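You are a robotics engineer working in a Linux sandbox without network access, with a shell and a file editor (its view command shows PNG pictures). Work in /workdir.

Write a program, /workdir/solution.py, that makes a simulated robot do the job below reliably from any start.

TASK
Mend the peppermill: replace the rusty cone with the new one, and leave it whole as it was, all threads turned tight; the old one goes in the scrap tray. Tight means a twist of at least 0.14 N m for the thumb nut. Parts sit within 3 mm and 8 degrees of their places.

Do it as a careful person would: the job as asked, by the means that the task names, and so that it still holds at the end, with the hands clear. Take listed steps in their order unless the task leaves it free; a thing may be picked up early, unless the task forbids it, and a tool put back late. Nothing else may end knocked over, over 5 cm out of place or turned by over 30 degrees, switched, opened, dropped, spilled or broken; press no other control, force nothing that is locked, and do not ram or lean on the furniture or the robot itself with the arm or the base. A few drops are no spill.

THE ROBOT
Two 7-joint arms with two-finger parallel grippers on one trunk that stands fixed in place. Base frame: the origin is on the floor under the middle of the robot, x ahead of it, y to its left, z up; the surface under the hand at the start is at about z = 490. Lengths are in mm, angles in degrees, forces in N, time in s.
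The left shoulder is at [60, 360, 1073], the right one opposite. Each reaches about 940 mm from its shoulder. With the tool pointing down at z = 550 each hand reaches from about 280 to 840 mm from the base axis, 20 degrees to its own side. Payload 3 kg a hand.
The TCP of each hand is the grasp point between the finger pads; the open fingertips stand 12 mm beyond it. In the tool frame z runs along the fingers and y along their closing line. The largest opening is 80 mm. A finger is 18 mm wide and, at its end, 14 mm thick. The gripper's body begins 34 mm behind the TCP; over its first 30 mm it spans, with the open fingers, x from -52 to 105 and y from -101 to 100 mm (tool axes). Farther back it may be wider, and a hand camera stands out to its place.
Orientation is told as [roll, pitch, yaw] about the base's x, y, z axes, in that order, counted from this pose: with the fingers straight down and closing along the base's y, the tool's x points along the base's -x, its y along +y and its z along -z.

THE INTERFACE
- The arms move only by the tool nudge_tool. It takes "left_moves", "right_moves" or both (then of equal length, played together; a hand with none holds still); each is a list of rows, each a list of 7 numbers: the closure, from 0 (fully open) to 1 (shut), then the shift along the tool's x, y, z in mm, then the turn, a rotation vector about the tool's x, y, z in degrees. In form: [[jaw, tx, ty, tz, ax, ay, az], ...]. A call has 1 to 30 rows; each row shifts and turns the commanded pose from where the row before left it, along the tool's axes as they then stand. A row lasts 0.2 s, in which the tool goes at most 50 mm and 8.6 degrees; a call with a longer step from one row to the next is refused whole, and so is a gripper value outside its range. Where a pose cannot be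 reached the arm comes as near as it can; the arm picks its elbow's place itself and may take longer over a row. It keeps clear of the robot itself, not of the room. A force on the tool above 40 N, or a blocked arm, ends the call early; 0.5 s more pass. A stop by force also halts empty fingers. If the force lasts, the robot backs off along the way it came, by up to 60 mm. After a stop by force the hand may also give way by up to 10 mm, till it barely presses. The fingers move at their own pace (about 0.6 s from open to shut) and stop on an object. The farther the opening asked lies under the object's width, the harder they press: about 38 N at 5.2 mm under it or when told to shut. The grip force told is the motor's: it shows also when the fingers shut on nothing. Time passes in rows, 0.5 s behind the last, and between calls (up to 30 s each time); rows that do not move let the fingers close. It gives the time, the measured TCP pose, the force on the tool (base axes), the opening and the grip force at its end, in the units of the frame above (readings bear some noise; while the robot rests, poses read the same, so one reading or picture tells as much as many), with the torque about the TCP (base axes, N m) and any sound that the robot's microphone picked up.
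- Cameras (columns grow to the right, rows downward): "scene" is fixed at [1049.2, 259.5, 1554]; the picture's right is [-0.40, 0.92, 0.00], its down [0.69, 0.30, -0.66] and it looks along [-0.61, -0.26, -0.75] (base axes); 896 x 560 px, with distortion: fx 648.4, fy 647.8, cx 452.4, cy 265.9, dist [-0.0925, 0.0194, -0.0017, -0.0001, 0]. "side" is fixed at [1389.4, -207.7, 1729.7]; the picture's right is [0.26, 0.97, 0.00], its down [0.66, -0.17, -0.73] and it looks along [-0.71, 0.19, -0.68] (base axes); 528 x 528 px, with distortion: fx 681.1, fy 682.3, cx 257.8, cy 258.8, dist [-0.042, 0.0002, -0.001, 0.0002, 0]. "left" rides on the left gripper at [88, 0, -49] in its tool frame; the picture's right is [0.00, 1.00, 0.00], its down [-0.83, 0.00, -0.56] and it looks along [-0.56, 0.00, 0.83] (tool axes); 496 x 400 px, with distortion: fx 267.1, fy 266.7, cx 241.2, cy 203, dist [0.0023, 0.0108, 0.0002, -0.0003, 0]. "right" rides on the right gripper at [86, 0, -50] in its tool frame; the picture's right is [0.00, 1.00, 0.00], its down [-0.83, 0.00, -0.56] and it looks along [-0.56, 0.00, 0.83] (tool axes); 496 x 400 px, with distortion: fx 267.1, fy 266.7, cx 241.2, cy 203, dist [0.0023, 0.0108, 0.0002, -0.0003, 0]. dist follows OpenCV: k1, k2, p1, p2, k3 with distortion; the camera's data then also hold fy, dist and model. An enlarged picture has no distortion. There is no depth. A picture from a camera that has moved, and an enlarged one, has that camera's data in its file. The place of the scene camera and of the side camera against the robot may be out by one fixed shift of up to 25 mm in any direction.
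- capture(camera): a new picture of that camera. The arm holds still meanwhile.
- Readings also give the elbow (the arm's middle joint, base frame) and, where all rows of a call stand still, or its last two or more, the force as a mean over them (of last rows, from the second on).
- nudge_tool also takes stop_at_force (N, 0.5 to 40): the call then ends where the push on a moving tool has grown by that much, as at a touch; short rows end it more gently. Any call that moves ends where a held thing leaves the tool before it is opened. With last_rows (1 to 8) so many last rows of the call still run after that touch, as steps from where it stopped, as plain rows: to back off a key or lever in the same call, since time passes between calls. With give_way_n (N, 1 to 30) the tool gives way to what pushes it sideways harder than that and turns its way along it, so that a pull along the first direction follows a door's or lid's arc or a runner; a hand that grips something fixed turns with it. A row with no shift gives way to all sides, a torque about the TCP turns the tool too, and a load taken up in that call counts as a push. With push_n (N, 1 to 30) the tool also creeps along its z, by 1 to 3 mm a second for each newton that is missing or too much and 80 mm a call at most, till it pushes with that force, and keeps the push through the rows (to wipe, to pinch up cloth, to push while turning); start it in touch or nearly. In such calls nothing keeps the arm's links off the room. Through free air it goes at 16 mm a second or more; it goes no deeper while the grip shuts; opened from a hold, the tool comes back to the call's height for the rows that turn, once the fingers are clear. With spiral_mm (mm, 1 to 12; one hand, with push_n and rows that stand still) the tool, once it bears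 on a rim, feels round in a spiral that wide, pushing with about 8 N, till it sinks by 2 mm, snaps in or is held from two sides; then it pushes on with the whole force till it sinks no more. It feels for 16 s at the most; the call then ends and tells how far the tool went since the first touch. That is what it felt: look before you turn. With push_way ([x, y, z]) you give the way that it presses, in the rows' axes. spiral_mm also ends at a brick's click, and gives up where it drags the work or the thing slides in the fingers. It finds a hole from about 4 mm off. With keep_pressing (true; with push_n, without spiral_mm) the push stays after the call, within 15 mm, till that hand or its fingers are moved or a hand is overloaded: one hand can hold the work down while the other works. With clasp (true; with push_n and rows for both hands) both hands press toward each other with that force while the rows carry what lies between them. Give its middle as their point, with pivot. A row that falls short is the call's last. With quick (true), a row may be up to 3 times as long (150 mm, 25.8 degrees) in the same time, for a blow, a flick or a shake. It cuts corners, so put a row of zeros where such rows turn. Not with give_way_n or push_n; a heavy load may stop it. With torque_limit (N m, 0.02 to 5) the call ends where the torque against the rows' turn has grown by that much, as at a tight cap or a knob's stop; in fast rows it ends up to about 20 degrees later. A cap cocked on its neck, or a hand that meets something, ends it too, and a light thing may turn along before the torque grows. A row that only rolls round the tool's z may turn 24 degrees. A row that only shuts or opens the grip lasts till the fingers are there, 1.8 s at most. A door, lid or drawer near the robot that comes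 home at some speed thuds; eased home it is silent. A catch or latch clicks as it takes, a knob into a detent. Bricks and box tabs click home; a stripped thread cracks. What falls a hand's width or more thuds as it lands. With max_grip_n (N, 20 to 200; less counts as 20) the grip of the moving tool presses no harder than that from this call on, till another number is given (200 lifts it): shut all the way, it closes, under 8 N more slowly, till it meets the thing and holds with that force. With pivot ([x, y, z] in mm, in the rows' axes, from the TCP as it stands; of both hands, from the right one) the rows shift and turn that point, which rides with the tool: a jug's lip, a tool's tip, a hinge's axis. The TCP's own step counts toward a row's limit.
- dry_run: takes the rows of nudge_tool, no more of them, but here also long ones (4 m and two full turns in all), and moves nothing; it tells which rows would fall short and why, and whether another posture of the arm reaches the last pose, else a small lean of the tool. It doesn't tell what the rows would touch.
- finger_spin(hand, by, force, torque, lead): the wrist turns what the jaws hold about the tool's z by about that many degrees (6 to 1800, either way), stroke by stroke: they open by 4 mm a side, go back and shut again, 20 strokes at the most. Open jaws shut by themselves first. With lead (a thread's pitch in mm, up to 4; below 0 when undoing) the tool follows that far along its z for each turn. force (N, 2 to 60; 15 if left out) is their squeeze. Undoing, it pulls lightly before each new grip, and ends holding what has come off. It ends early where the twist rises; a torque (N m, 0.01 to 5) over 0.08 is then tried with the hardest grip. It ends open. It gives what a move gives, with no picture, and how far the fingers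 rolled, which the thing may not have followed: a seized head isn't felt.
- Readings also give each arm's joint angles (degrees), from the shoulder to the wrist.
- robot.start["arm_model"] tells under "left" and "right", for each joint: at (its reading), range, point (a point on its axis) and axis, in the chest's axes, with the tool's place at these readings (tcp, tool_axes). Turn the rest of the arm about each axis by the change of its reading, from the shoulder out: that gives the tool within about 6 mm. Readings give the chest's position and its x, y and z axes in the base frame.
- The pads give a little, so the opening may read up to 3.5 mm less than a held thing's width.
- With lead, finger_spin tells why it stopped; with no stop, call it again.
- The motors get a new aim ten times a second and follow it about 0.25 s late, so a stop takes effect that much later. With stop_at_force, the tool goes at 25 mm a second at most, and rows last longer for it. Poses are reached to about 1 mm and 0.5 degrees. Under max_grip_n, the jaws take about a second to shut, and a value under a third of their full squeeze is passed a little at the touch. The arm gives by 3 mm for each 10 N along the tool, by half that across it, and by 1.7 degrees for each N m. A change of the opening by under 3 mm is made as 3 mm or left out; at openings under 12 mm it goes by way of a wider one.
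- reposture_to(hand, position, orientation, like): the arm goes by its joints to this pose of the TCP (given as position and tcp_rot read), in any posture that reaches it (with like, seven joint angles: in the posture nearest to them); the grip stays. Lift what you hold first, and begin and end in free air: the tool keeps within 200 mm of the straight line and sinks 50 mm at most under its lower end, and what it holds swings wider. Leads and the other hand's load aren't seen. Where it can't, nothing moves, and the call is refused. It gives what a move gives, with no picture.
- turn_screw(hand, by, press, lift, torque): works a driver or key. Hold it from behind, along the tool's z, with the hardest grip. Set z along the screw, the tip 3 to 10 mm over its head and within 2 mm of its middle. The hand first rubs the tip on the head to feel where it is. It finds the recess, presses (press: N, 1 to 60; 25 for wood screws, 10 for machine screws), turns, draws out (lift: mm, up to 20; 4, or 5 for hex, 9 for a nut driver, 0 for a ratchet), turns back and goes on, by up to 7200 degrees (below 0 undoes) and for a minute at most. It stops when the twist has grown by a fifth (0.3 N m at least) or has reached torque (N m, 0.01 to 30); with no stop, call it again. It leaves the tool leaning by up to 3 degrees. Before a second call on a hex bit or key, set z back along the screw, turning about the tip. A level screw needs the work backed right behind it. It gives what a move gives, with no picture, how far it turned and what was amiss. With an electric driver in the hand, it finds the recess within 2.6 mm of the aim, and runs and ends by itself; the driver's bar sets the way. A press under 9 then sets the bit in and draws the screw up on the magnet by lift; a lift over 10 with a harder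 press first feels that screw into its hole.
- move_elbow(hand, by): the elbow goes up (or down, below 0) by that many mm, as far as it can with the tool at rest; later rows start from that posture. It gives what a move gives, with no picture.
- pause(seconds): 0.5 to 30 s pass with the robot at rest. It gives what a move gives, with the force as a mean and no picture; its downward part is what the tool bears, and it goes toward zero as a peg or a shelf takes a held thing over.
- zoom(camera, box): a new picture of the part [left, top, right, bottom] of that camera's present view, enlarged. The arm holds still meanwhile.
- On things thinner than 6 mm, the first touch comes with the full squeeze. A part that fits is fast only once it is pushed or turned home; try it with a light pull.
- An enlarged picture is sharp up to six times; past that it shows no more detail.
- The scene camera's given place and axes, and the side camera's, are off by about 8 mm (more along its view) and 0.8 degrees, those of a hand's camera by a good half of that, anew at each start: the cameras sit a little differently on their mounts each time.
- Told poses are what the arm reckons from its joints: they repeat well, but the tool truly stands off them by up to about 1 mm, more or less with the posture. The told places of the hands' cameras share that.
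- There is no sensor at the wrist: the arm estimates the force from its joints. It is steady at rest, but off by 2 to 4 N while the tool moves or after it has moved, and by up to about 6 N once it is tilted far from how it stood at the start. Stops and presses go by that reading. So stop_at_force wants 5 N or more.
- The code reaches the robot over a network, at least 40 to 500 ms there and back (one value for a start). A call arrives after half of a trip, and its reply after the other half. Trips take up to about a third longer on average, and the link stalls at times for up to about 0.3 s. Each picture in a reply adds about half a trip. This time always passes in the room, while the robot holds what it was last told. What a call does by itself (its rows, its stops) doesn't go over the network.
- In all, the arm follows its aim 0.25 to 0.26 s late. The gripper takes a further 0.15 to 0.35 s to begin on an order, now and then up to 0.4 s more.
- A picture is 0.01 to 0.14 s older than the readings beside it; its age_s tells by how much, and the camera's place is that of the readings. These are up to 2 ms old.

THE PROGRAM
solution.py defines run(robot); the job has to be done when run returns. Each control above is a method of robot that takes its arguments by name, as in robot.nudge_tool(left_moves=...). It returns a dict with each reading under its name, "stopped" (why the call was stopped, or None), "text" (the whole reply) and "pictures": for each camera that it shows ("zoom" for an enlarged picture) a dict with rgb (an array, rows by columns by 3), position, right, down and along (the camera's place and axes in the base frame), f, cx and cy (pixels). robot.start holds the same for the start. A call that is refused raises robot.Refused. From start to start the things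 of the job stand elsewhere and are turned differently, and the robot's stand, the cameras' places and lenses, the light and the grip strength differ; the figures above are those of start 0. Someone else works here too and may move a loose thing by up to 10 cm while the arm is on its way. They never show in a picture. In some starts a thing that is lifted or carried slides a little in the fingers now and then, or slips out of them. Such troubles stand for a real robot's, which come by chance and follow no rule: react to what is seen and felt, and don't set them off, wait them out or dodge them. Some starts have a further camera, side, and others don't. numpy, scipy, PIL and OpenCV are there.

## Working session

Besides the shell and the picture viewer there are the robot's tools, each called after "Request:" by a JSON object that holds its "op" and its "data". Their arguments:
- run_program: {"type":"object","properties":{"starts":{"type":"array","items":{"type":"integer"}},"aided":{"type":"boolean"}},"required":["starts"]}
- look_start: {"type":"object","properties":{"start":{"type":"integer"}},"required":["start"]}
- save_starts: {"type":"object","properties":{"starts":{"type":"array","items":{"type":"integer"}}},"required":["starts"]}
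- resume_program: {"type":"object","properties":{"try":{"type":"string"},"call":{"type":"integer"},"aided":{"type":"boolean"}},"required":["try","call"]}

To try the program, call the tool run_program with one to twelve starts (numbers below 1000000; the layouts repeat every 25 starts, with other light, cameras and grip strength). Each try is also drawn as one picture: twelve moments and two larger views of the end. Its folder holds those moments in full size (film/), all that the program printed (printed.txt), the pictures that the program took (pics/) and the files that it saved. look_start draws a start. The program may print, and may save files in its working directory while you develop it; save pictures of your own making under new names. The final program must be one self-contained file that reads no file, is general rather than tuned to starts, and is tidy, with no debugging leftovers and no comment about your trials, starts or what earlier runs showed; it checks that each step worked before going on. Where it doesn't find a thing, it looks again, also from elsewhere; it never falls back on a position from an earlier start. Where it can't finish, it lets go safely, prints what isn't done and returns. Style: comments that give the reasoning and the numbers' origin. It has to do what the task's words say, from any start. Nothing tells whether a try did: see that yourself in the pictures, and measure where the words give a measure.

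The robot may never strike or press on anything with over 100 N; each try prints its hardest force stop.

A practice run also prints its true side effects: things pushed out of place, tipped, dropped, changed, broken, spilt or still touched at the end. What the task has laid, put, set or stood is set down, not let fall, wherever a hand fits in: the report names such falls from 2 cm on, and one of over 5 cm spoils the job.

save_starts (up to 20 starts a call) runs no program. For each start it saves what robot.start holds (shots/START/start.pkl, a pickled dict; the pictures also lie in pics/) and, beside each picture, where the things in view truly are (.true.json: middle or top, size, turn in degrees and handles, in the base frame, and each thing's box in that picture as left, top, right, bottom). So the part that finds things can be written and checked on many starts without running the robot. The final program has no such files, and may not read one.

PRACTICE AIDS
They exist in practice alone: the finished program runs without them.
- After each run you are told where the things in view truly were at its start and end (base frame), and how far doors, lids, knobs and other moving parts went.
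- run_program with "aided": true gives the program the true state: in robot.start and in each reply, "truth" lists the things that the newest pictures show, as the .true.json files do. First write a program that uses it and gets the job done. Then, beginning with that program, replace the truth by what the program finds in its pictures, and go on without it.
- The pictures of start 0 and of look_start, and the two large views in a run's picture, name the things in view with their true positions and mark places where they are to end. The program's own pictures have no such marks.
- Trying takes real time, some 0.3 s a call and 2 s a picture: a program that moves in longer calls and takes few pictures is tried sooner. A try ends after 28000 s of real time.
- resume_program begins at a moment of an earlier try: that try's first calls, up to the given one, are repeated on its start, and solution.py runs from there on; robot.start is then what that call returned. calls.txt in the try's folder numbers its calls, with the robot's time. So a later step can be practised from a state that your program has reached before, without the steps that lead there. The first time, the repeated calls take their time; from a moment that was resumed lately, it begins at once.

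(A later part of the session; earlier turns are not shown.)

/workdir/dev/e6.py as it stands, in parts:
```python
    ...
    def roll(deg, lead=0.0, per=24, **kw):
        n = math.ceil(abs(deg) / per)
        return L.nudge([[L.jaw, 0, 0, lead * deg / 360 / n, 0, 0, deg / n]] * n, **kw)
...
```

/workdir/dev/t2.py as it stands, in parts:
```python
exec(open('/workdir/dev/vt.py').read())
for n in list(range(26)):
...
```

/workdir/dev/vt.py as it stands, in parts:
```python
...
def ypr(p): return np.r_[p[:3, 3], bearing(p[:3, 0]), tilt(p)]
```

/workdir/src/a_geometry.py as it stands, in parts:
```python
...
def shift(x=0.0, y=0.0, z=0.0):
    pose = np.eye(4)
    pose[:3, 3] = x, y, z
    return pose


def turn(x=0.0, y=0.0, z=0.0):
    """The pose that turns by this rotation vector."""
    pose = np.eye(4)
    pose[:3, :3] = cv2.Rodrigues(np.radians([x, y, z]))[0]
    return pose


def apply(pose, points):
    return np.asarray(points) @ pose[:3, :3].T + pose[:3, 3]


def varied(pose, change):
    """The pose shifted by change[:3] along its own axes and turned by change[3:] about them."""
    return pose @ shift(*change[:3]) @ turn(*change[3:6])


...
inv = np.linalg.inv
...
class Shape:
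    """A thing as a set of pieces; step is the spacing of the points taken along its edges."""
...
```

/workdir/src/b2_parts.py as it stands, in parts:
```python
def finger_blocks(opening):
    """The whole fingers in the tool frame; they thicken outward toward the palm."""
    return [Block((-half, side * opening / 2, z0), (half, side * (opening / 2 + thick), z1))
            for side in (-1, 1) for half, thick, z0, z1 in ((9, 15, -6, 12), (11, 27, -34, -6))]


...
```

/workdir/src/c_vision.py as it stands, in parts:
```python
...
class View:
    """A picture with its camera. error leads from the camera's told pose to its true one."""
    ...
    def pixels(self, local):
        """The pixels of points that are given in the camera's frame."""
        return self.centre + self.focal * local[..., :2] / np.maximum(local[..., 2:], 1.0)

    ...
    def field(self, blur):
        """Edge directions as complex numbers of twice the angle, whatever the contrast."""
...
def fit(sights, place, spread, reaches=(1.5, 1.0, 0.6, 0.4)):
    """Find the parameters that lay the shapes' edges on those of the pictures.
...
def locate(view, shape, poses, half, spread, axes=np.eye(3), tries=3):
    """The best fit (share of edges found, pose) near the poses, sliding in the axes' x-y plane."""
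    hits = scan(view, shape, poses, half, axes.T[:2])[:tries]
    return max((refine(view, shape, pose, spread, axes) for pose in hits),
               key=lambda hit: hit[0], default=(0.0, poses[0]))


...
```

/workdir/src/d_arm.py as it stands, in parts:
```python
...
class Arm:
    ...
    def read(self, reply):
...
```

Request:
{"op": "run_program", "data": {"starts": [0,3], "aided": true}}

```text
start 0: the program ran to its end; ended at 496 s after 216 calls; force stops 0; side effects: none; picture: runs/012_start0/film.png
truly, at the start (base frame, mm): peppermill middle [718.0, 46.0, 866.0], turned -69.0 degrees; new cone middle [739.0, 168.0, 806.0], turned -175.0 degrees; mill bridge middle [722.0, 48.0, 908.0], turned -69.0 degrees; setting wheel middle [722.0, 48.0, 921.0], turned -69.0 degrees; mill crank middle [736.0, 10.0, 946.0], turned -69.0 degrees; thumb nut middle [722.0, 48.0, 951.0], turned -69.0 degrees; rusty cone middle [722.0, 48.0, 894.0], turned -69.0 degrees; scrap tray top [683.0, -125.0, 788.0], turned -89.0 degrees; scrap tray middle [683.0, -125.0, 795.0], turned -89.0 degrees
truly, at the end (base frame, mm): peppermill middle [724.0, 48.0, 866.0], turned 22.0 degrees; new cone middle [739.0, 168.0, 806.0], turned -175.0 degrees; mill bridge middle [482.0, 218.0, 776.0], turned 0.0 degrees; setting wheel middle [482.0, 108.0, 775.0], turned -3.0 degrees; mill crank middle [482.0, -53.0, 789.0], turned -90.0 degrees; thumb nut middle [482.0, 335.0, 781.0], turned 151.0 degrees; rusty cone middle [592.0, 418.0, 792.0], turned -1.0 degrees; scrap tray top [683.0, -125.0, 788.0], turned -89.0 degrees; green work board middle [754.0, 35.0, 777.0], turned -89.0 degrees; scrap tray middle [683.0, -125.0, 795.0], turned -89.0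 degrees
185|423  N1  [480.8, 217.5, 1029.8] [0.0, -0.1, 66.2] F [-1.2, 0.1, -1.6] Tz -0.14 o 29.4 0.1 
186|428  N20  [723.3, 53.2, 1022.2] [0.2, -0.3, -68.9] F [0.6, 0.2, -0.9] Tz -0.09 o 29.4 0.1 
186|428 RESID [ 0.49  0.88 -0.46] 0.36
187|428 SEE see_mill MILL 0.63 [722.49 52.40 783.54 y-68.0 t0.0] 0.1s
188|431  N5  [722.6, 51.7, 966.2] [-0.4, 0.2, -67.8] F [0.3, 0.2, 0.0] Tz 0.01 o 29.4 0.1 
188|431 RESID [-0.69 -0.16  0.34] 0.45
190|435  N11 {'stop_at_force': 8} [721.6, 52.9, 915.8] [0.1, 0.2, -68.3] F [0.0, 0.5, -0.6] Tz 0.16 o 29.4 0.0 
191|436  N1  [721.5, 52.9, 916.2] [0.1, 0.2, -68.3] F [-0.1, 0.7, -0.4] Tz 0.16 o 14.3 38.0 
192|442  N20 {'stop_at_force': 10} [721.3, 52.6, 1007.8] [0.1, 0.2, -68.3] F [-0.4, -0.9, -1.9] Tz -0.15 o 14.3 38.5 
194|447  N19  [592.9, 419.0, 826.4] [0.1, 0.2, -90.2] F [-0.3, 0.0, -1.3] Tz 0.05 o 14.3 38.1 
194|447 RESID [0.71 1.29 0.14] 0.22
196|450  N10 {'stop_at_force': 6} [592.3, 419.2, 814.3] [0.1, 0.2, -90.2] F [-0.6, -0.4, -0.5] Tz 0.11 o 14.3 37.6 ["stopped in row 10 (left hand): the force on the tool changed by as much as was asked; the commanded pose now lies on the row's line, as far along as the tool got"]
196|450 CONTACT rusty cone -0.24099463895902318
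197|452  N1  [592.3, 419.2, 814.3] [0.1, 0.2, -90.2] F [-0.5, -0.4, -0.3] Tz 0.11 o 59.8 0.0 
198|454  N5  [591.1, 418.1, 884.5] [-0.2, -0.3, -89.8] F [0.1, -0.3, -0.4] Tz -0.2 o 59.8 0.1 
199|458  N15  [592.5, 418.9, 879.9] [0.2, 0.2, -178.7] F [-0.3, 0.5, -1.2] Tz -0.08 o 59.8 0.0 
201|463  N15  [592.4, 419.1, 898.6] [0.1, 0.0, -88.5] F [0.0, -1.2, -0.4] Tz -0.09 o 59.8 0.2 
201|463 RESID [-0.1   0.1   0.94] 0.1
203|467  N15  [592.5, 419.6, 879.7] [0.2, 0.2, 1.4] F [0.2, -0.5, -0.4] Tz 0.07 o 59.8 0.0 
205|472  N15  [592.4, 418.7, 900.0] [0.0, 0.1, 91.4] F [0.1, 0.1, -1.5] Tz -0.11 o 59.8 0.0 
207|474  N6  [592.0, 419.1, 1030.5] [0.0, 0.1, 91.4] F [0.2, -0.8, -1.7] Tz -0.12 o 59.8 0.1 
207|474 RESID [-0.41  0.39 -0.5 ] 0.0
208|478  N15  [721.7, 51.3, 1032.3] [0.3, -0.2, -0.2] F [-0.7, 0.8, -1.3] Tz -0.12 o 59.8 0.0 
208|478 RESID [ 0.79 -1.1   1.24] 0.36
209|482  N11  [723.0, 52.7, 1021.3] [0.0, 0.4, 60.2] F [0.2, 0.1, -0.3] Tz 0.02 o 59.8 0.0 
211|486  N15  [722.5, 53.2, 1021.6] [0.1, -0.1, -29.8] F [0.0, 0.0, -1.5] Tz -0.07 o 59.8 0.0 
211|486 RESID [ 0.39  0.7  -0.06] 0.14
213|491  N15  [722.8, 52.5, 1021.4] [-0.1, 0.0, -119.9] F [-0.6, -1.7, 0.2] Tz -0.03 o 59.8 0.0 
215|495  N15  [722.3, 51.8, 1021.8] [-0.1, 0.2, 150.0] F [0.1, -0.4, -1.7] Tz -0.03 o 59.8 0.1

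start 3: the program ran to its end; ended at 493 s after 216 calls; force stops 1, the hardest at 40 N; side effects: none; picture: runs/012_start3/film.png
truly, at the start (base frame, mm): peppermill middle [763.0, 182.0, 866.0], turned -95.0 degrees; new cone middle [743.0, 315.0, 806.0], turned 7.0 degrees; mill bridge middle [767.0, 181.0, 908.0], turned -95.0 degrees; setting wheel middle [767.0, 181.0, 921.0], turned -95.0 degrees; mill crank middle [763.0, 141.0, 946.0], turned -95.0 degrees; thumb nut middle [767.0, 181.0, 951.0], turned -95.0 degrees; rusty cone middle [767.0, 181.0, 894.0], turned -95.0 degrees; scrap tray top [685.0, -24.0, 788.0], turned -89.0 degrees; scrap tray middle [685.0, -24.0, 795.0], turned -89.0 degrees
truly, at the end (base frame, mm): peppermill middle [772.0, 180.0, 866.0], turned 35.0 degrees; new cone middle [743.0, 315.0, 806.0], turned 7.0 degrees; mill bridge middle [528.0, 351.0, 776.0], turned 41.0 degrees; setting wheel middle [528.0, 242.0, 775.0], turned 49.0 degrees; mill crank middle [528.0, 80.0, 789.0], turned -90.0 degrees; thumb nut middle [527.0, 470.0, 781.0], turned 162.0 degrees; rusty cone middle [637.0, 551.0, 792.0], turned 46.0 degrees; scrap tray top [685.0, -24.0, 788.0], turned -89.0 degrees; green work board middle [756.0, 136.0, 777.0], turned -89.0 degrees; scrap tray middle [685.0, -24.0, 795.0], turned -89.0 degrees
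.9] Tz -0.01 o 14.1 37.3 ['stops so far: 1, the hardest at 40 N']
192|440  N20 {'stop_at_force': 10} [768.7, 182.6, 1008.0] [0.2, 0.0, -100.1] F [-1.2, 1.6, 0.1] Tz -0.17 o 14.1 36.9 ['stops so far: 1, the hardest at 40 N']
194|445  N19  [637.3, 550.3, 825.5] [0.1, 0.2, -89.9] F [-0.3, 1.5, -0.2] Tz -0.03 o 14.1 37.4 ['stops so far: 1, the hardest at 40 N']
194|445 RESID [-0.73 -0.24  1.44] 0.22
196|449  N9 {'stop_at_force': 6} [637.2, 551.0, 814.8] [0.2, -0.3, -89.9] F [-1.8, 0.9, 0.2] Tz 0.02 o 14.1 37.5 ['stops so far: 1, the hardest at 40 N', "stopped in row 9 (left hand): the force on the tool changed by as much as was asked; the commanded pose now lies on the row's line, as far along as the tool got"]
196|449 CONTACT rusty cone -0.14234193059780864
197|450  N1  [637.2, 551.0, 814.8] [0.2, -0.3, -89.9] F [-1.6, 1.1, 0.4] Tz 0.02 o 60.3 0.0 ['stops so far: 1, the hardest at 40 N']
198|452  N5  [637.6, 551.2, 884.8] [-0.1, -0.2, -89.9] F [-0.4, 1.7, 0.7] Tz -0.25 o 60.3 0.1 ['stops so far: 1, the hardest at 40 N']
199|456  N13  [637.1, 551.0, 879.9] [-0.3, 0.0, -167.0] F [-0.7, 1.6, 0.0] Tz 0.01 o 60.3 0.0 ['stops so far: 1, the hardest at 40 N']
201|460  N15  [636.6, 550.6, 900.5] [0.0, -0.2, -76.7] F [-1.0, 1.1, 0.4] Tz -0.14 o 60.3 0.0 ['stops so far: 1, the hardest at 40 N']
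201|460 RESID [-0.04 -0.55 -0.56] 0.2
203|465  N15  [636.6, 550.5, 879.5] [-0.1, 0.1, 13.4] F [-1.7, 0.8, 1.7] Tz -0.14 o 60.3 0.1 ['stops so far: 1, the hardest at 40 N']
203|465 RESID [ 0.57 -0.14  0.44] 0.14
205|469  N15  [637.0, 550.8, 900.0] [-0.2, -0.2, 103.4] F [-1.5, 1.8, 0.5] Tz -0.23 o 60.3 0.1 ['stops so far: 1, the hardest at 40 N']
207|472  N6  [637.0, 551.1, 1030.2] [-0.2, -0.2, 103.4] F [-1.0, 0.1, 0.3] Tz -0.18 o 60.3 0.0 ['stops so far: 1, the hardest at 40 N']
208|476  N16  [768.7, 182.6, 1033.5] [-0.1, 0.3, -0.2] F [-0.5, 1.7, 1.0] Tz -0.08 o 60.3 0.1 ['stops so far: 1, the hardest at 40 N']
209|479  N12  [768.8, 182.6, 1022.0] [-0.3, 0.0, 71.3] F [-1.0, -0.1, 0.3] Tz -0.05 o 60.3 0.0 ['stops so far: 1, the hardest at 40 N']
211|483  N15  [768.7, 182.5, 1022.1] [0.1, 0.1, -19.3] F [-0.5, 1.1, 1.6] Tz -0.03 o 60.3 0.1 ['stops so far: 1, the hardest at 40 N']
213|488  N15  [768.7, 182.5, 1022.4] [0.0, 0.2, -108.8] F [-1.6, 1.3, 1.4] Tz 0.06 o 60.3 0.1 ['stops so far: 1, the hardest at 40 N']
215|492  N15  [769.2, 182.4, 1022.7] [0.3, 0.1, 160.7] F [0.1, 0.7, 0.8] Tz -0.12 o 60.3 0.1 ['stops so far: 1, the hardest at 40 N']
215|492 RESID [ 0.25  0.23 -0.76] 0.32
```

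```bash
cd /workdir && for s in 0 3; do grep -E "SEE|CAL|BOARD|CONTACT|PULL" runs/012_start$s/printed.txt | cut -c1-260; done; grep -A42 -m1 "^5[0-9]|.* N1  " runs/012_start0/printed.txt | grep -v RESID | cut -c1-190
```

```text
4|5 SEE spot_mill MILL 0.63 [710.02 48.67 787.49 y21.0 t0.0] 0.9s
4|5 SEE spot_mill MILL 0.63 [710.02 48.67 787.49 y21.0 t0.0] 0.9s
6|13 SEE spot_mill MILL 0.67 [717.41 58.94 786.44 y21.0 t0.1] 0.9s
6|13 SEE spot_mill MILL 0.67 [717.41 58.94 786.44 y21.0 t0.1] 0.9s
6|13 SEE spot_mill MILL 0.54 [2097.78 -2262.27 -2836.49 y21.4 t0.0] 0.5s
8|22 SEE spot_mill MILL 0.63 [716.07 38.10 786.63 y21.1 t0.0] 0.9s
8|22 SEE spot_mill MILL 0.20 [820.13 66.28 671.39 y21.2 t0.0] 0.8s
8|22 SEE spot_mill MILL 0.14 [927.45 503.68 132.71 y39.7 t0.0] 0.5s
11|34 SEE spot_mill MILL 0.66 [732.47 44.50 786.72 y21.0 t0.0] 0.8s
11|34 SEE spot_mill MILL 0.66 [732.47 44.50 786.72 y21.0 t0.0] 0.8s
14|44 SEE calibrate PADS 0.85 [709.62 47.89 1041.49 y109.0 t179.8] 0.1s
16|46 SEE calibrate PADS 0.63 [709.46 47.75 1041.49 y109.0 t179.8] 0.1s
16|46 CAL [0.05 8.1  8.47] [ 0.02 -0.01  0.16] [721.61 48.29 784.14 y20.9 t0.0] {'name': 'thumb nut', 'centre': [722.0, 48.0, 951.0], 'size': [27.0, 27.0, 22.0], 'yaw': -69.0, 'tilt': 0, 'foot_top_z': [940.0, 962.0]}
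27|75 BOARD [749.56 34.92 770.14 y91.1 t0.0] 853 [array([545.61,  48.29]), array([545.61,  32.29]), array([545.61,  64.29])] {'name': 'green work board', 'centre': [754.0, 35.0, 777.0], 'size': [430.0, 300.0, 14.0], 'yaw': -89.0, 'tilt': 0, 'foot_top_z': [770.
61|153 PULL 2
64|158 PULLED None 9.331715396333948
80|193 PULL 5
83|198 PULLED stopped in row 4 (left hand): the force on the tool changed by as much as was asked; the commanded pose now lies on the row's line, as far along as the tool got 0.40671539633399334
89|211 PULL 6
92|216 PULLED None 5.965048729667387
104|243 CONTACT thumb nut -1.443284603666143
118|273 SEE see_mill MILL 0.45 [722.60 52.49 784.02 y-67.0 t0.0] 0.1s
127|296 CONTACT crank -0.021543329135624845
141|327 SEE see_mill MILL 0.53 [722.32 52.36 783.82 y-68.0 t0.0] 0.1s
150|346 CONTACT setting wheel -0.12097389589723662
164|377 SEE see_mill MILL 0.54 [722.66 52.43 783.74 y-68.0 t0.0] 0.1s
173|397 CONTACT bridge 4.957128678425306
187|428 SEE see_mill MILL 0.63 [722.49 52.40 783.54 y-68.0 t0.0] 0.1s
196|450 CONTACT rusty cone -0.24099463895902318
4|5 SEE spot_mill MILL 0.68 [766.32 180.42 781.22 y84.8 t0.0] 1.0s
4|5 SEE spot_mill MILL 0.68 [766.32 180.42 781.22 y84.8 t0.0] 0.9s
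6|13 SEE spot_mill MILL 0.73 [766.45 181.78 779.31 y84.7 t0.0] 0.9s
6|13 SEE spot_mill MILL 0.73 [766.45 181.78 779.31 y84.7 t0.0] 0.8s
8|21 SEE spot_mill MILL 0.71 [767.43 179.92 779.89 y84.7 t0.0] 0.9s
8|21 SEE spot_mill MILL 0.71 [767.43 179.92 779.89 y84.7 t0.0] 0.9s
11|33 SEE spot_mill MILL 0.51 [768.68 180.75 779.20 y84.5 t0.0] 0.8s
11|33 SEE spot_mill MILL 0.17 [671.17 236.91 637.04 y85.2 t0.0] 0.9s
11|33 SEE spot_mill MILL 0.19 [602.29 141.45 575.18 y81.2 t0.0] 0.7s
14|43 SEE calibrate PADS 0.98 [766.49 178.78 1028.36 y120.5 t179.8] 0.1s
16|45 SEE calibrate PADS 0.95 [766.55 178.65 1028.21 y120.5 t179.8] 0.1s
16|45 CAL [ 0.54  2.81 -3.7 ] [-0.2  -0.01  0.02] [767.54 181.03 784.60 y84.8 t0.0] {'name': 'thumb nut', 'centre': [767.0, 181.0, 951.0], 'size': [27.0, 27.0, 22.0], 'yaw': -95.0, 'tilt': 0, 'foot_top_z': [940.0, 962.0]}
27|73 BOARD [754.50 135.62 770.60 y91.5 t0.0] 836 [array([559.54, 181.03]), array([559.54, 165.03]), array([559.54, 197.03])] {'name': 'green work board', 'centre': [756.0, 136.0, 777.0], 'size': [430.0, 300.0, 14.0], 'yaw': -89.0, 'tilt': 0, 'foot_top_z': [77
61|152 PULL 2
64|157 PULLED None 10.170923826778676
80|192 PULL 5
83|197 PULLED stopped in row 4 (left hand): the force on the tool changed by as much as was asked; the commanded pose now lies on the row's line, as far along as the tool got -0.05407617322123315
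89|210 PULL 6
92|214 PULLED None 6.204257160112206
104|242 CONTACT thumb nut -1.604076173221415
118|273 SEE see_mill MILL 0.37 [768.46 182.88 784.15 y-91.4 t0.0] 0.1s
127|296 CONTACT crank -0.5521294246334492
141|327 SEE see_mill MILL 0.37 [768.66 182.97 784.01 y-99.9 t0.0] 0.1s
150|346 CONTACT setting wheel -0.7121463939123487
164|377 SEE see_mill MILL 0.35 [768.93 182.86 783.87 y-91.4 t0.0] 0.1s
173|396 CONTACT bridge 6.528966665429152
187|428 SEE see_mill MILL 0.42 [769.03 182.70 783.94 y-100.2 t0.0] 0.1s
196|449 CONTACT rusty cone -0.14234193059780864
50|127  N1  [721.0, 48.5, 953.9] [-0.2, 0.1, 139.5] F [-2.1, 0.3, -0.1] Tz -0.04 o 26.3 37.9 
51|131  N13  [721.8, 48.5, 954.8] [0.0, -0.3, 79.9] F [0.5, -0.7, -0.9] Tz -0.22 o 26.0 37.9 
52|132  N1  [722.1, 47.3, 954.9] [0.0, -0.3, 79.7] F [-0.2, 0.2, -1.2] Tz -0.28 o 38.2 0.1 
53|136  N13  [721.5, 47.8, 954.9] [-0.2, 0.1, 138.9] F [-0.1, -0.1, -1.4] Tz -0.18 o 38.2 0.1 
54|137  N1  [721.8, 48.1, 954.9] [-0.1, 0.0, 139.5] F [0.9, -0.4, -0.7] Tz -0.16 o 38.2 0.1 
55|138  N1  [721.6, 47.9, 954.9] [-0.1, 0.0, 139.5] F [-0.4, -0.3, -0.7] Tz -0.15 o 26.5 38.0 
56|142  N13  [721.6, 48.3, 955.9] [0.0, 0.0, 79.9] F [1.0, -0.1, -0.2] Tz -0.17 o 26.5 37.4 
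57|144  N1  [721.7, 48.3, 956.0] [0.0, 0.0, 79.7] F [1.5, 0.2, -0.3] Tz -0.18 o 38.5 0.1 
58|147  N13  [721.8, 47.9, 955.6] [0.0, 0.2, 139.3] F [-0.4, 0.8, -0.9] Tz -0.1 o 38.5 0.0 
59|148  N1  [721.7, 48.5, 955.9] [-0.1, 0.2, 139.9] F [0.0, 0.8, -0.6] Tz -0.15 o 38.5 0.0 
60|150  N1  [721.6, 48.3, 955.8] [-0.1, 0.2, 139.9] F [-0.6, 0.1, 0.0] Tz -0.16 o 26.3 38.0 
61|153  N13  [722.0, 48.4, 956.7] [-0.1, 0.1, 79.6] F [0.3, 0.4, -0.8] Tz -0.18 o 26.3 38.0 
61|153 PULL 2
62|155  N3  [722.0, 48.4, 956.7] [-0.1, 0.1, 79.5] F [-0.2, 0.4, -0.5] Tz -0.17 o 26.3 38.1 
63|157  N6 {'stop_at_force': 25} [722.0, 48.4, 962.1] [0.2, -0.1, 80.0] F [0.6, -0.9, -17.0] Tz -0.25 o 26.3 38.0 
64|158  N3  [722.0, 48.4, 966.1] [0.2, -0.1, 79.9] F [0.6, -0.6, -15.6] Tz -0.21 o 26.3 37.4 
64|158 PULLED None 9.331715396333948
65|160  N4  [721.6, 48.1, 957.1] [0.1, 0.0, 79.9] F [0.2, 1.0, -12.8] Tz 0.01 o 26.3 37.8 
66|162  N1  [721.7, 48.1, 957.7] [0.1, 0.0, 79.9] F [0.3, 1.1, 0.2] Tz 0.0 o 38.2 0.1 
67|165  N13  [721.2, 47.6, 956.9] [-0.1, 0.1, 139.2] F [0.9, -1.2, -1.4] Tz -0.16 o 38.2 0.1 
68|166  N1  [721.5, 48.2, 956.5] [-0.1, 0.1, 139.6] F [-0.8, -0.1, -2.0] Tz -0.15 o 38.2 0.2 
69|168  N1  [721.6, 48.3, 956.6] [-0.1, 0.1, 139.6] F [-0.6, -0.2, -1.5] Tz -0.13 o 26.0 37.6 
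70|171  N13  [722.0, 48.5, 957.4] [0.0, 0.0, 79.8] F [-0.8, -0.1, -0.9] Tz -0.03 o 26.0 38.3 
71|172  N1  [722.0, 48.6, 957.5] [0.0, 0.0, 79.7] F [-0.1, -0.3, -1.0] Tz -0.05 o 38.2 0.1 
72|176  N13  [721.8, 47.8, 957.5] [0.0, -0.1, 139.3] F [0.6, -0.6, -1.5] Tz 0.04 o 38.2 0.0 
73|177  N1  [721.8, 48.2, 958.2] [0.0, -0.1, 139.9] F [-0.5, -1.4, -1.5] Tz -0.05 o 38.2 0.0 
74|179  N1  [721.8, 48.2, 958.2] [0.0, -0.1, 139.9] F [0.0, -1.6, -1.4] Tz -0.08 o 26.5 38.0 
75|182  N13  [721.9, 48.1, 959.1] [0.0, 0.1, 80.0] F [0.7, -0.2, -0.7] Tz -0.23 o 26.5 37.6 
76|184  N1  [721.9, 48.1, 959.1] [0.0, 0.1, 79.6] F [0.6, -0.2, -1.0] Tz -0.22 o 38.5 0.1 
77|187  N13  [721.5, 48.1, 959.1] [0.0, 0.2, 139.5] F [-0.2, 0.4, -1.5] Tz -0.19 o 38.5 0.1 
78|188  N1  [721.5, 48.1, 959.2] [0.0, 0.2, 139.6] F [-0.3, 0.5, -1.3] Tz -0.18 o 38.5 0.1 
79|190  N1  [721.5, 48.2, 959.2] [0.0, 0.2, 139.6] F [-0.4, 0.4, -1.0] Tz -0.2 o 26.3 37.9 
80|193  N13  [721.8, 48.7, 960.2] [0.1, 0.0, 79.9] F [-1.9, 1.1, 0.3] Tz -0.14 o 26.3 38.3 
80|193 PULL 5
81|195  N3  [721.8, 48.7, 960.2] [0.1, 0.0, 79.8] F [-0.7, 0.5, -0.6] Tz -0.09 o 26.3 37.9 
82|197  N4 {'stop_at_force': 6} [721.8, 48.7, 960.3] [0.1, 0.0, 79.7] F [-0.9, 0.4, -2.5] Tz -0.1 o 26.3 37.8 ["stopped in row 4 (left hand): the force on the tool changed by as much as was 
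83|198  N3  [721.8, 48.7, 960.3] [0.1, 0.0, 79.7] F [-0.2, 0.4, -1.0] Tz -0.1 o 26.3 38.0 
83|198 PULLED stopped in row 4 (left hand): the force on the tool changed by as much as was asked; the commanded pose now lies on the row's line, as far along as the tool got 0.4067153963339
84|200  N4  [721.8, 48.7, 960.3] [0.1, 0.0, 79.7] F [-0.1, 0.4, -0.8] Tz -0.11 o 26.3 37.7 
85|201  N1  [720.9, 48.3, 960.2] [0.1, 0.0, 79.7] F [0.7, 0.3, -0.4] Tz -0.08 o 38.2 0.1 
86|205  N13  [721.8, 47.8, 959.2] [0.0, 0.1, 139.5] F [0.0, 0.0, -1.3] Tz -0.11 o 38.2 0.0 
87|206  N1  [721.6, 47.9, 959.4] [0.0, 0.1, 140.1] F [-0.1, -0.9, -0.7] Tz -0.12 o 38.2 0.1 
88|208  N1  [721.8, 48.0, 959.2] [0.0, 0.0, 140.1] F [0.2, -0.7, -1.1] Tz -0.1 o 26.0 38.5 
```

View /workdir/runs/012_start0/film.png

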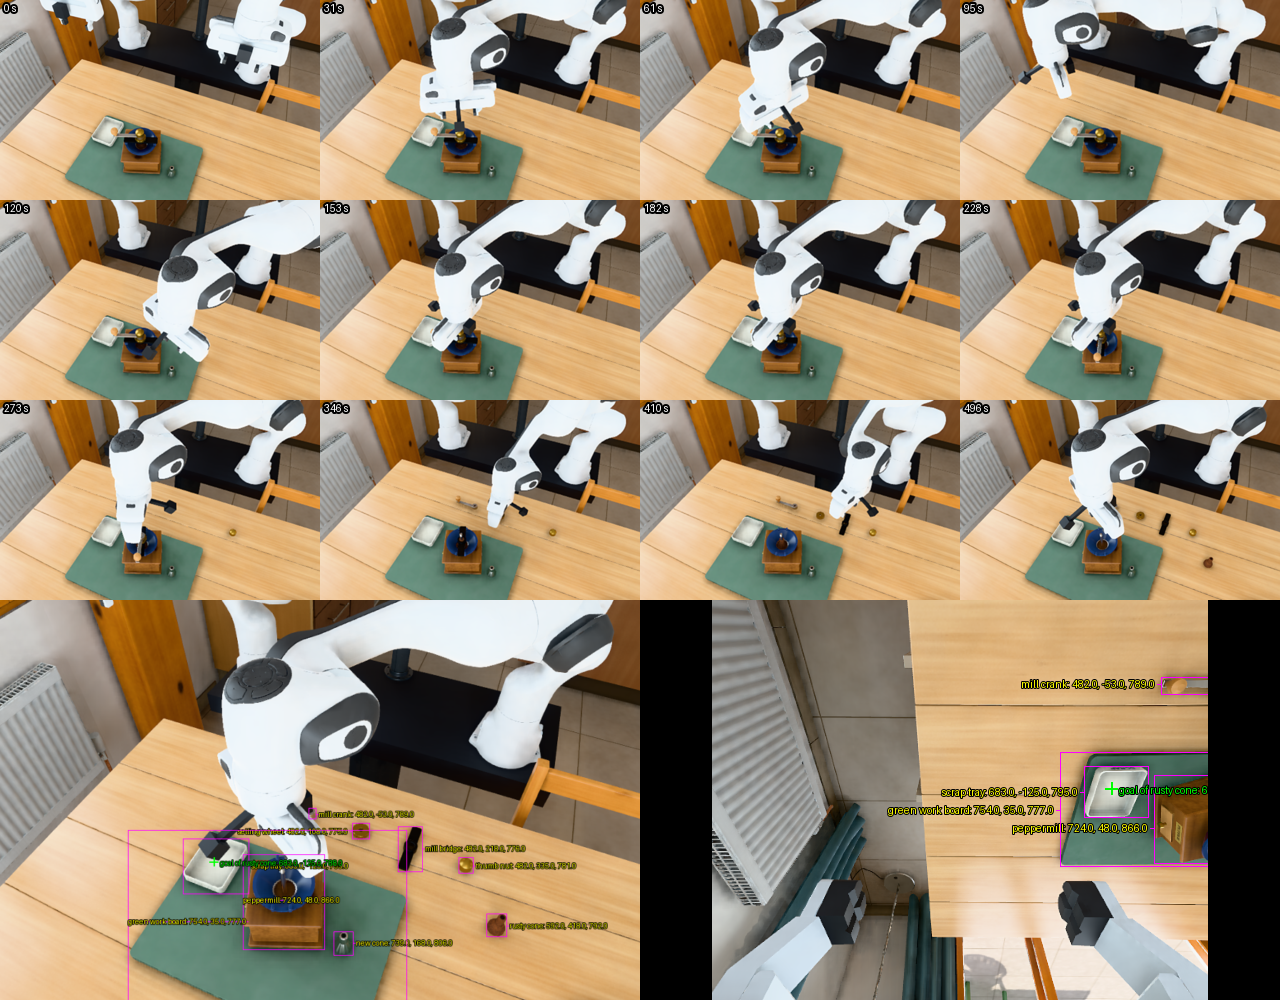

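```bash
cd /workdir && ls runs/012_start0/film; python3 - <<'EOF'
import cv2, glob, numpy as np
rows=[]
for s,(y0,x0) in ((0,(290,260)),(3,None and 0 or (0,0))):
    fs=sorted(glob.glob(f'runs/012_start{s}/film/*'))[4:8]
    ims=[cv2.imread(f) for f in fs]
    rows.append(np.hstack([cv2.resize(im[y0:y0+240,x0:x0+300] if s==0 else im,(450,360)) for im in ims]))
cv2.imwrite('/tmp/m.png',np.vstack(rows))
EOF
grep -E "^(4[4-9]|9[0-9]|10[0-9])\|" runs/012_start0/printed.txt | grep -v RESID | cut -c1-150; grep -E "^(4[4-9]|[5-9][0-9])\|" runs/012_start3/printed.txt | grep -E "N13" | cut -c1-150
```

```text
00_0s.png
01_31s.png
02_61s.png
03_95s.png
04_120s.png
05_153s.png
06_182s.png
07_228s.png
08_273s.png
09_346s.png
10_410s.png
11_496s.png
45|120  N15  [738.6, 167.7, 998.7] [0.1, 0.1, 159.3] F [0.2, -0.1, -0.9] Tz -0.09 o 39.8 0.0 
47|122  N1  [738.6, 167.7, 998.8] [0.1, 0.2, 159.3] F [0.4, 0.1, -0.9] Tz -0.09 o 39.8 0.1 
48|124  N6  [721.9, 48.3, 1034.4] [0.1, -0.1, 139.9] F [0.1, 1.0, -0.2] Tz -0.14 o 39.8 0.1 
49|126  N5  [721.3, 49.0, 953.6] [0.1, -0.1, 139.9] F [0.4, 0.2, -0.9] Tz -0.02 o 39.8 0.0 
90|212  N3  [721.6, 48.1, 961.2] [0.1, 0.0, 79.4] F [0.8, 0.5, -1.7] Tz -0.13 o 26.0 38.0 
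91|214  N4 {'stop_at_force': 6} [721.2, 48.0, 967.1] [0.1, 0.0, 79.4] F [-0.4, -0.1, -2.6] Tz -0.32 o 26.0 37.8 
92|216  N3  [721.2, 48.0, 966.9] [0.1, 0.0, 79.4] F [-0.5, 0.0, -2.7] Tz -0.32 o 26.0 37.5 
92|216 PULLED None 5.965048729667387
93|217  N4  [721.6, 48.1, 961.3] [0.1, 0.0, 79.4] F [-0.6, -0.1, -1.0] Tz 0.01 o 26.0 38.1 
94|219  N1  [721.6, 48.1, 961.4] [0.1, 0.0, 79.9] F [-0.3, 0.4, -0.7] Tz 0.02 o 38.0 0.0 
95|222  N13  [721.3, 48.3, 961.0] [-0.2, 0.2, 139.5] F [1.0, -1.0, -1.0] Tz -0.12 o 38.0 0.0 
96|224  N1  [721.3, 48.1, 961.1] [-0.2, 0.1, 140.1] F [1.1, -0.6, -0.5] Tz -0.16 o 38.0 0.1 
97|225  N1  [721.4, 48.1, 961.1] [-0.2, 0.1, 140.1] F [1.1, -0.3, -0.9] Tz -0.15 o 26.5 38.3 
98|228  N13  [722.1, 48.8, 959.5] [0.1, 0.0, 79.4] F [0.6, -0.9, -0.6] Tz -0.46 o 26.3 37.9 
99|230  N4 {'stop_at_force': 10} [722.0, 48.2, 976.4] [0.1, 0.0, 79.8] F [-0.1, -0.2, -1.8] Tz -0.23 o 26.3 38.0 
101|238  N30  [481.2, 339.1, 795.9] [-0.3, 0.2, -89.8] F [0.7, -0.3, 0.2] Tz -0.03 o 26.3 37.8 
102|239  N2  [481.5, 339.0, 795.9] [-0.2, 0.0, -90.2] F [0.2, -0.2, -0.4] Tz -0.11 o 26.3 37.4 
104|243  N10 {'stop_at_force': 6} [482.1, 338.3, 782.2] [-0.2, 0.0, -90.2] F [-0.3, -1.1, 0.6] Tz -0.06 o 26.3 38.0 ["stopped in row 10 (left hand): t
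104|243 CONTACT thumb nut -1.443284603666143
105|244  N1  [482.1, 338.3, 782.2] [-0.2, 0.0, -90.2] F [-0.4, -0.7, 0.9] Tz -0.05 o 60.3 0.0 
106|246  N5  [480.3, 337.8, 853.6] [0.2, 0.0, -89.9] F [0.1, -0.4, -0.9] Tz -0.11 o 60.3 0.1 
107|250  N16  [483.2, 338.4, 860.1] [-0.1, 0.1, 172.3] F [0.6, -0.6, -1.2] Tz -0.07 o 60.3 0.0 
109|254  N15  [481.3, 337.9, 880.4] [-0.1, 0.1, -98.1] F [0.5, 0.4, -1.8] Tz -0.16 o 60.3 0.1 
51|129  N13  [767.3, 181.2, 954.8] [-0.1, 0.1, 90.9] F [-1.1, 4.0, -0.6] Tz -0.13 o 26.1 36.9 
53|134  N13  [767.4, 180.8, 956.1] [0.0, 0.2, 150.4] F [-1.5, 0.5, 1.0] Tz 0.08 o 38.1 0.0 
56|140  N13  [767.3, 180.7, 956.5] [0.1, 0.2, 90.9] F [0.0, -1.2, 1.7] Tz -0.01 o 26.5 36.6 
58|145  N13  [767.4, 180.9, 956.0] [0.2, -0.1, 150.6] F [-0.9, 1.8, 1.7] Tz -0.15 o 38.5 0.1 
61|152  N13  [767.4, 180.9, 956.6] [0.0, 0.1, 91.0] F [-0.8, -1.6, 1.5] Tz -0.05 o 26.2 36.7 
67|163  N13  [767.1, 180.8, 957.8] [-0.1, 0.0, 150.5] F [0.0, 1.1, 1.8] Tz -0.03 o 38.2 0.0 
70|169  N13  [767.9, 181.8, 958.9] [-0.1, -0.1, 90.9] F [-2.1, 4.2, 0.9] Tz -0.13 o 26.1 37.1 
72|174  N13  [767.4, 180.9, 958.0] [0.0, 0.2, 150.3] F [-0.6, 1.6, 0.9] Tz -0.03 o 38.1 0.0 
75|181  N13  [767.8, 181.7, 958.9] [-0.1, 0.1, 90.7] F [0.0, 0.7, -0.7] Tz -0.13 o 26.5 36.5 
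77|186  N13  [767.8, 180.1, 959.3] [0.1, 0.0, 150.4] F [-1.7, 1.2, 1.3] Tz -0.11 o 38.5 0.1 
80|192  N13  [767.9, 181.2, 960.3] [-0.1, 0.1, 90.9] F [-1.8, 3.7, 1.6] Tz -0.14 o 26.2 36.8 
86|204  N13  [766.5, 180.5, 960.7] [0.0, -0.3, 150.8] F [-0.9, 1.2, 0.8] Tz -0.08 o 38.2 0.1 
89|210  N13  [768.0, 181.8, 961.5] [-0.1, 0.1, 90.9] F [-2.1, 2.5, 1.6] Tz -0.24 o 26.1 37.2 
95|221  N13  [767.3, 181.0, 961.3] [0.0, -0.2, 150.7] F [-1.0, 0.5, 0.4] Tz -0.12 o 38.1 0.1 
98|227  N13  [768.0, 181.6, 960.2] [0.1, 0.1, 90.6] F [-0.4, 1.0, -1.2] Tz -0.18 o 26.0 36.7 
```

View /tmp/m.png

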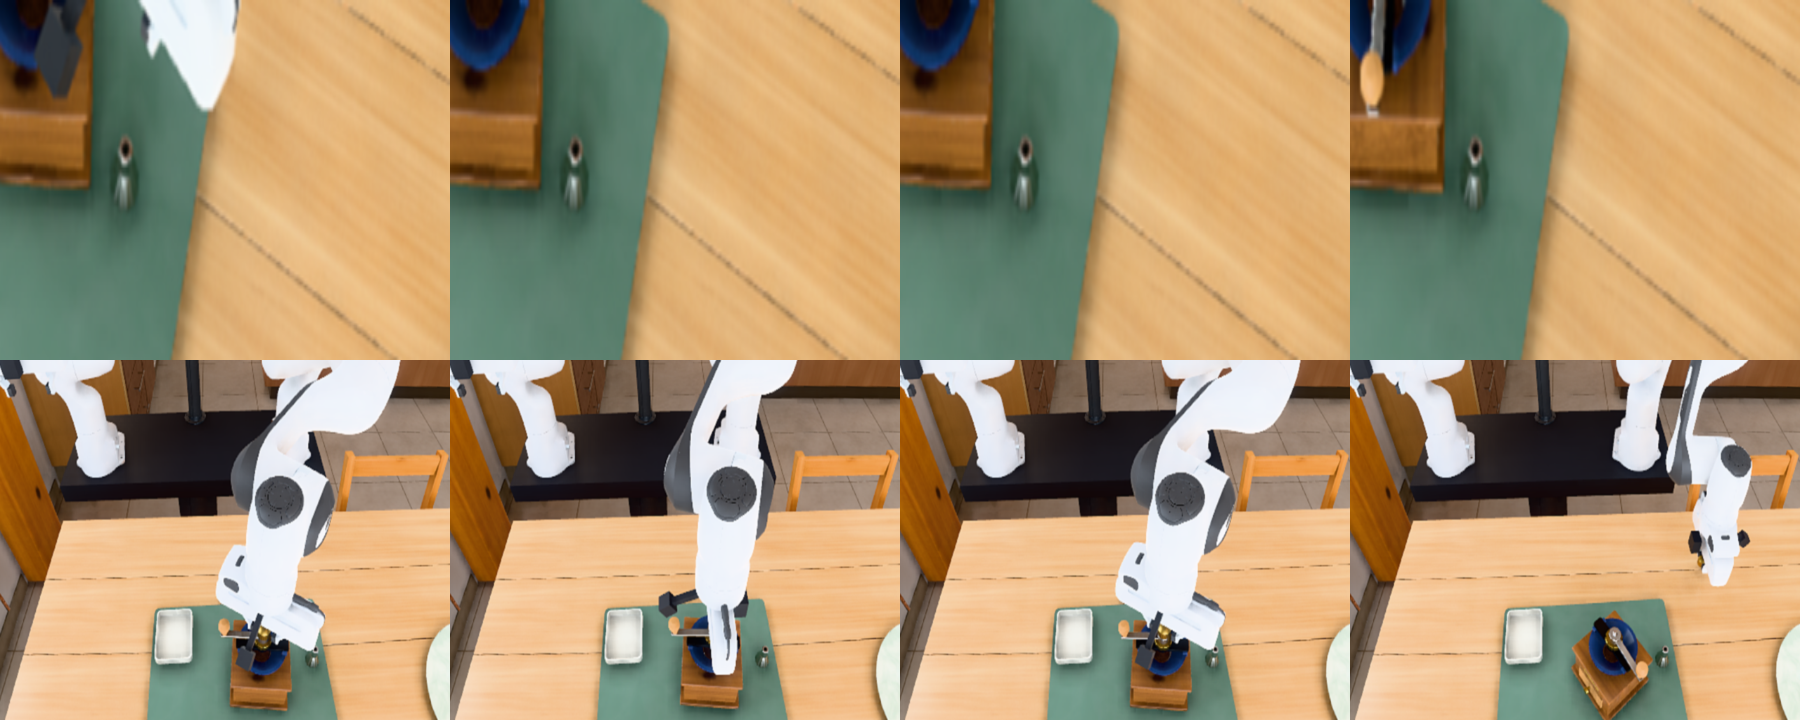

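```bash
cd /workdir && cat >> dev/vt.py <<'EOF'
def load(run): return pickle.load(open(f'/workdir/runs/{run}/log.pkl', 'rb'))
def mkview(e, screens=True):
    pic = dict(e['pic']); pic['rgb'] = cv2.imdecode(pic['rgb'], 1); v = View(pic, e['error'])
    if screens: v.screens = [(Shape(4.0, *finger_blocks(e['opening'])) if n == 'FINGERS' else globals()[n], p) for n, p in e['screens']]
    return v
def multifit(V, shape, pose, spread, reaches=(3, 2, 1.5, 1, .6, .4)):
    x, s = fit([(v, shape) for v in V], lambda x: [inv(v.pose) @ varied(pose, x) for v in V], spread, reaches)
    return s, varied(pose, x)
EOF
cat > dev/t3.py <<'EOF'
exec(open('/workdir/dev/vt.py').read())
import matplotlib; matplotlib.use('Agg'); import matplotlib.pyplot as plt
fig, ax = plt.subplots(2, 3, figsize=(19, 12)); ax = ax.ravel()
G = {}
for run in ('012_start0', '012_start3'):
    L = load(run)
    for name in ('NUT', 'CRANK', 'WHEEL', 'BRIDGE', 'CONE'):
        E = [e for e in L if e['tag'] == 'multi' and e['shape'] == name]
        if name == 'CONE': E = E[4:]
        V = [mkview(e) for e in E]; shape = globals()[name]; p0 = E[0]['pose']
        if name == 'BRIDGE': p0 = shift(*p0[:3, 3]) @ turn(z={'012_start0': 0, '012_start3': 41}[run])
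        if name == 'CRANK': p0 = p0 @ shift(z=1.2) @ turn(y=6)
        ps = [locate(v, shape, [p0], 6, [5, 5, .05, .3, .3, 4])[1] for v in V]
        p0 = ps[0].copy(); p0[:3, 3] = np.mean([p[:3, 3] for p in ps], 0)
        s, p = multifit(V, shape, p0, [3, 3, .02 if name != 'CRANK' else .5] + [1 if name == 'CRANK' else .05] * 2 + [4], (1.5, 1, 1, .6))
        print(run, name, round(s, 2), ypr(p)); G.setdefault(name, []).append((V, p))
pickle.dump({k: [p for V, p in g] for k, g in G.items()}, open('/tmp/poses.pkl', 'wb'))
for a, (name, g) in zip(ax, G.items()):
    shape = globals()[name]; top = shape.pieces[0].heights[-1]
    R = np.arange(2, 20, .1); Z = np.arange(-3, top + 3, .1) if name != 'CONE' else np.arange(34, 48, .1); A = np.radians(np.arange(0, 360, 4))
    acc = 0
    for V, p in g:
        for v in V:
            T = inv(v.pose) @ p; F = v.field(1.0)
            P = np.stack(np.broadcast_arrays(R[None, :, None] * np.cos(A), R[None, :, None] * np.sin(A), Z[:, None, None]), -1)
            uv = v.pixels(apply(T, P)); t = np.roll(uv, -1, 2) - np.roll(uv, 1, 2); n = (t[..., 1] - 1j * t[..., 0]); n = (n / abs(n)) ** 2
            s = np.clip(uv + 1.5, 0, v.limit + 2).astype(int)
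            acc = acc + (F[s[..., 1], s[..., 0]] * n.conj()).real.mean(2)
    a.imshow(acc, extent=(R[0] - .05, R[-1] + .05, Z[0] - .05, Z[-1] + .05), origin='lower', cmap='magma'); a.set_title(name); a.set_xticks(range(2, 20)); a.set_yticks(range(int(Z[0]), int(Z[-1]) + 1))
    from scipy.ndimage import maximum_filter
    pk = np.argwhere((acc == maximum_filter(acc, 7)) & (acc > .3 * acc.max()))
    print(name, sorted([(round(R[j], 1), round(Z[i], 1), round(float(acc[i, j]) / 8, 2)) for i, j in pk], key=lambda t: -t[2])[:9].__repr__().replace('np.float64', ''))
plt.tight_layout(); plt.savefig('/tmp/m.png', dpi=80)
EOF
python3 dev/t3.py
```

```text
Traceback (most recent call last):
  File "/workdir/dev/t3.py", line 2, in <module>
    import matplotlib; matplotlib.use('Agg'); import matplotlib.pyplot as plt
    ^^^^^^^^^^^^^^^^^
ModuleNotFoundError: No module named 'matplotlib'
```

```bash
cd /workdir && python3 - <<'EOF'
s = open('dev/t3.py').read()
s = s.replace("import matplotlib; matplotlib.use('Agg'); import matplotlib.pyplot as plt\n", "").replace("fig, ax = plt.subplots(2, 3, figsize=(19, 12)); ax = ax.ravel()", "ax = range(9); ims = []")
i = s.index("    a.imshow"); j = s.index("    from scipy.ndimage import max")
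s = s[:i] + """    im = cv2.applyColorMap(np.clip(acc[::-1] / acc.max() * 255, 0, 255).astype(np.uint8), cv2.COLORMAP_MAGMA); im = cv2.resize(im, None, fx=2, fy=2)
    for r in range(2, 20, 2): cv2.putText(im, str(r), (int((r - 2) * 20), 10), 0, .35, (0, 255, 0))
    for z in range(int(Z[0]), int(Z[-1]), 2): cv2.putText(im, str(z), (0, int((Z[-1] - z) * 20) + 4), 0, .35, (0, 255, 0))
    ims.append(im)
""" + s[j:]
s = s.replace("plt.tight_layout(); plt.savefig('/tmp/m.png', dpi=80)", "H = max(i.shape[0] for i in ims); cv2.imwrite('/tmp/m.png', np.hstack([np.pad(i, ((0, H - i.shape[0]), (0, 4), (0, 0))) for i in ims]))")
open('dev/t3.py','w').write(s)
EOF
python3 dev/t3.py
```

```text
012_start0 NUT 0.47 [481.85 335.74 770.14 -90.35   0.33]
012_start0 CRANK 0.5 [482.3  -11.18 771.07 -91.06   5.46]
012_start0 WHEEL 0.42 [481.45 108.26 769.83 -90.03   0.28]
012_start0 BRIDGE 0.28 [481.64 218.81 769.78   0.61   0.08]
012_start0 CONE 0.64 [592.1  418.35 769.58 -90.21   0.18]
012_start3 NUT 0.55 [527.84 469.72 770.61 -89.7    0.4 ]
012_start3 CRANK 0.5 [528.18 120.26 771.23 -90.65   4.83]
012_start3 WHEEL 0.4 [528.4  241.61 770.01 -89.86   0.3 ]
012_start3 BRIDGE 0.32 [527.91 350.95 769.9   41.51   0.12]
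012_start3 CONE 0.46 [637.44 551.   769.97 -90.02   0.17]
NUT [((13.5), (15.0), 0.26), ((14.0), (1.7), 0.25), ((13.0), (-1.4), 0.19), ((16.5), (7.6), 0.18), ((6.7), (23.5), 0.13), ((6.4), (23.9), 0.13), ((6.0), (24.7), 0.13), ((15.8), (-1.9), 0.12), ((13.8), (5.8), 0.12)]
CRANK [((11.6), (13.5), 0.4), ((4.4), (12.5), 0.36), ((5.0), (13.8), 0.31), ((3.4), (10.6), 0.18), ((11.9), (0.3), 0.17), ((13.1), (0.5), 0.17), ((12.4), (1.5), 0.17), ((8.7), (6.3), 0.16), ((15.0), (6.3), 0.16)]
WHEEL [((4.6), (9.4), 0.24), ((17.8), (10.4), 0.23), ((5.2), (10.9), 0.23), ((18.7), (2.7), 0.2), ((18.1), (1.0), 0.19), ((19.1), (3.8), 0.19), ((19.9), (6.1), 0.19), ((19.4), (4.6), 0.18), ((17.3), (-1.4), 0.17)]
BRIDGE [((8.2), (12.3), 0.43), ((14.4), (12.6), 0.4), ((8.9), (13.9), 0.36), ((5.3), (6.1), 0.23), ((11.7), (6.6), 0.21), ((12.5), (8.1), 0.2), ((8.5), (0.2), 0.18), ((14.6), (1.3), 0.17), ((17.2), (8.1), 0.17)]
CONE [((4.3), (44.6), 0.39), ((7.5), (43.6), 0.31), ((6.6), (44.9), 0.24), ((5.5), (42.7), 0.19), ((2.4), (41.2), 0.17), ((5.5), (46.9), 0.17), ((6.3), (41.4), 0.16), ((7.6), (39.5), 0.15), ((4.4), (40.9), 0.14)]
```

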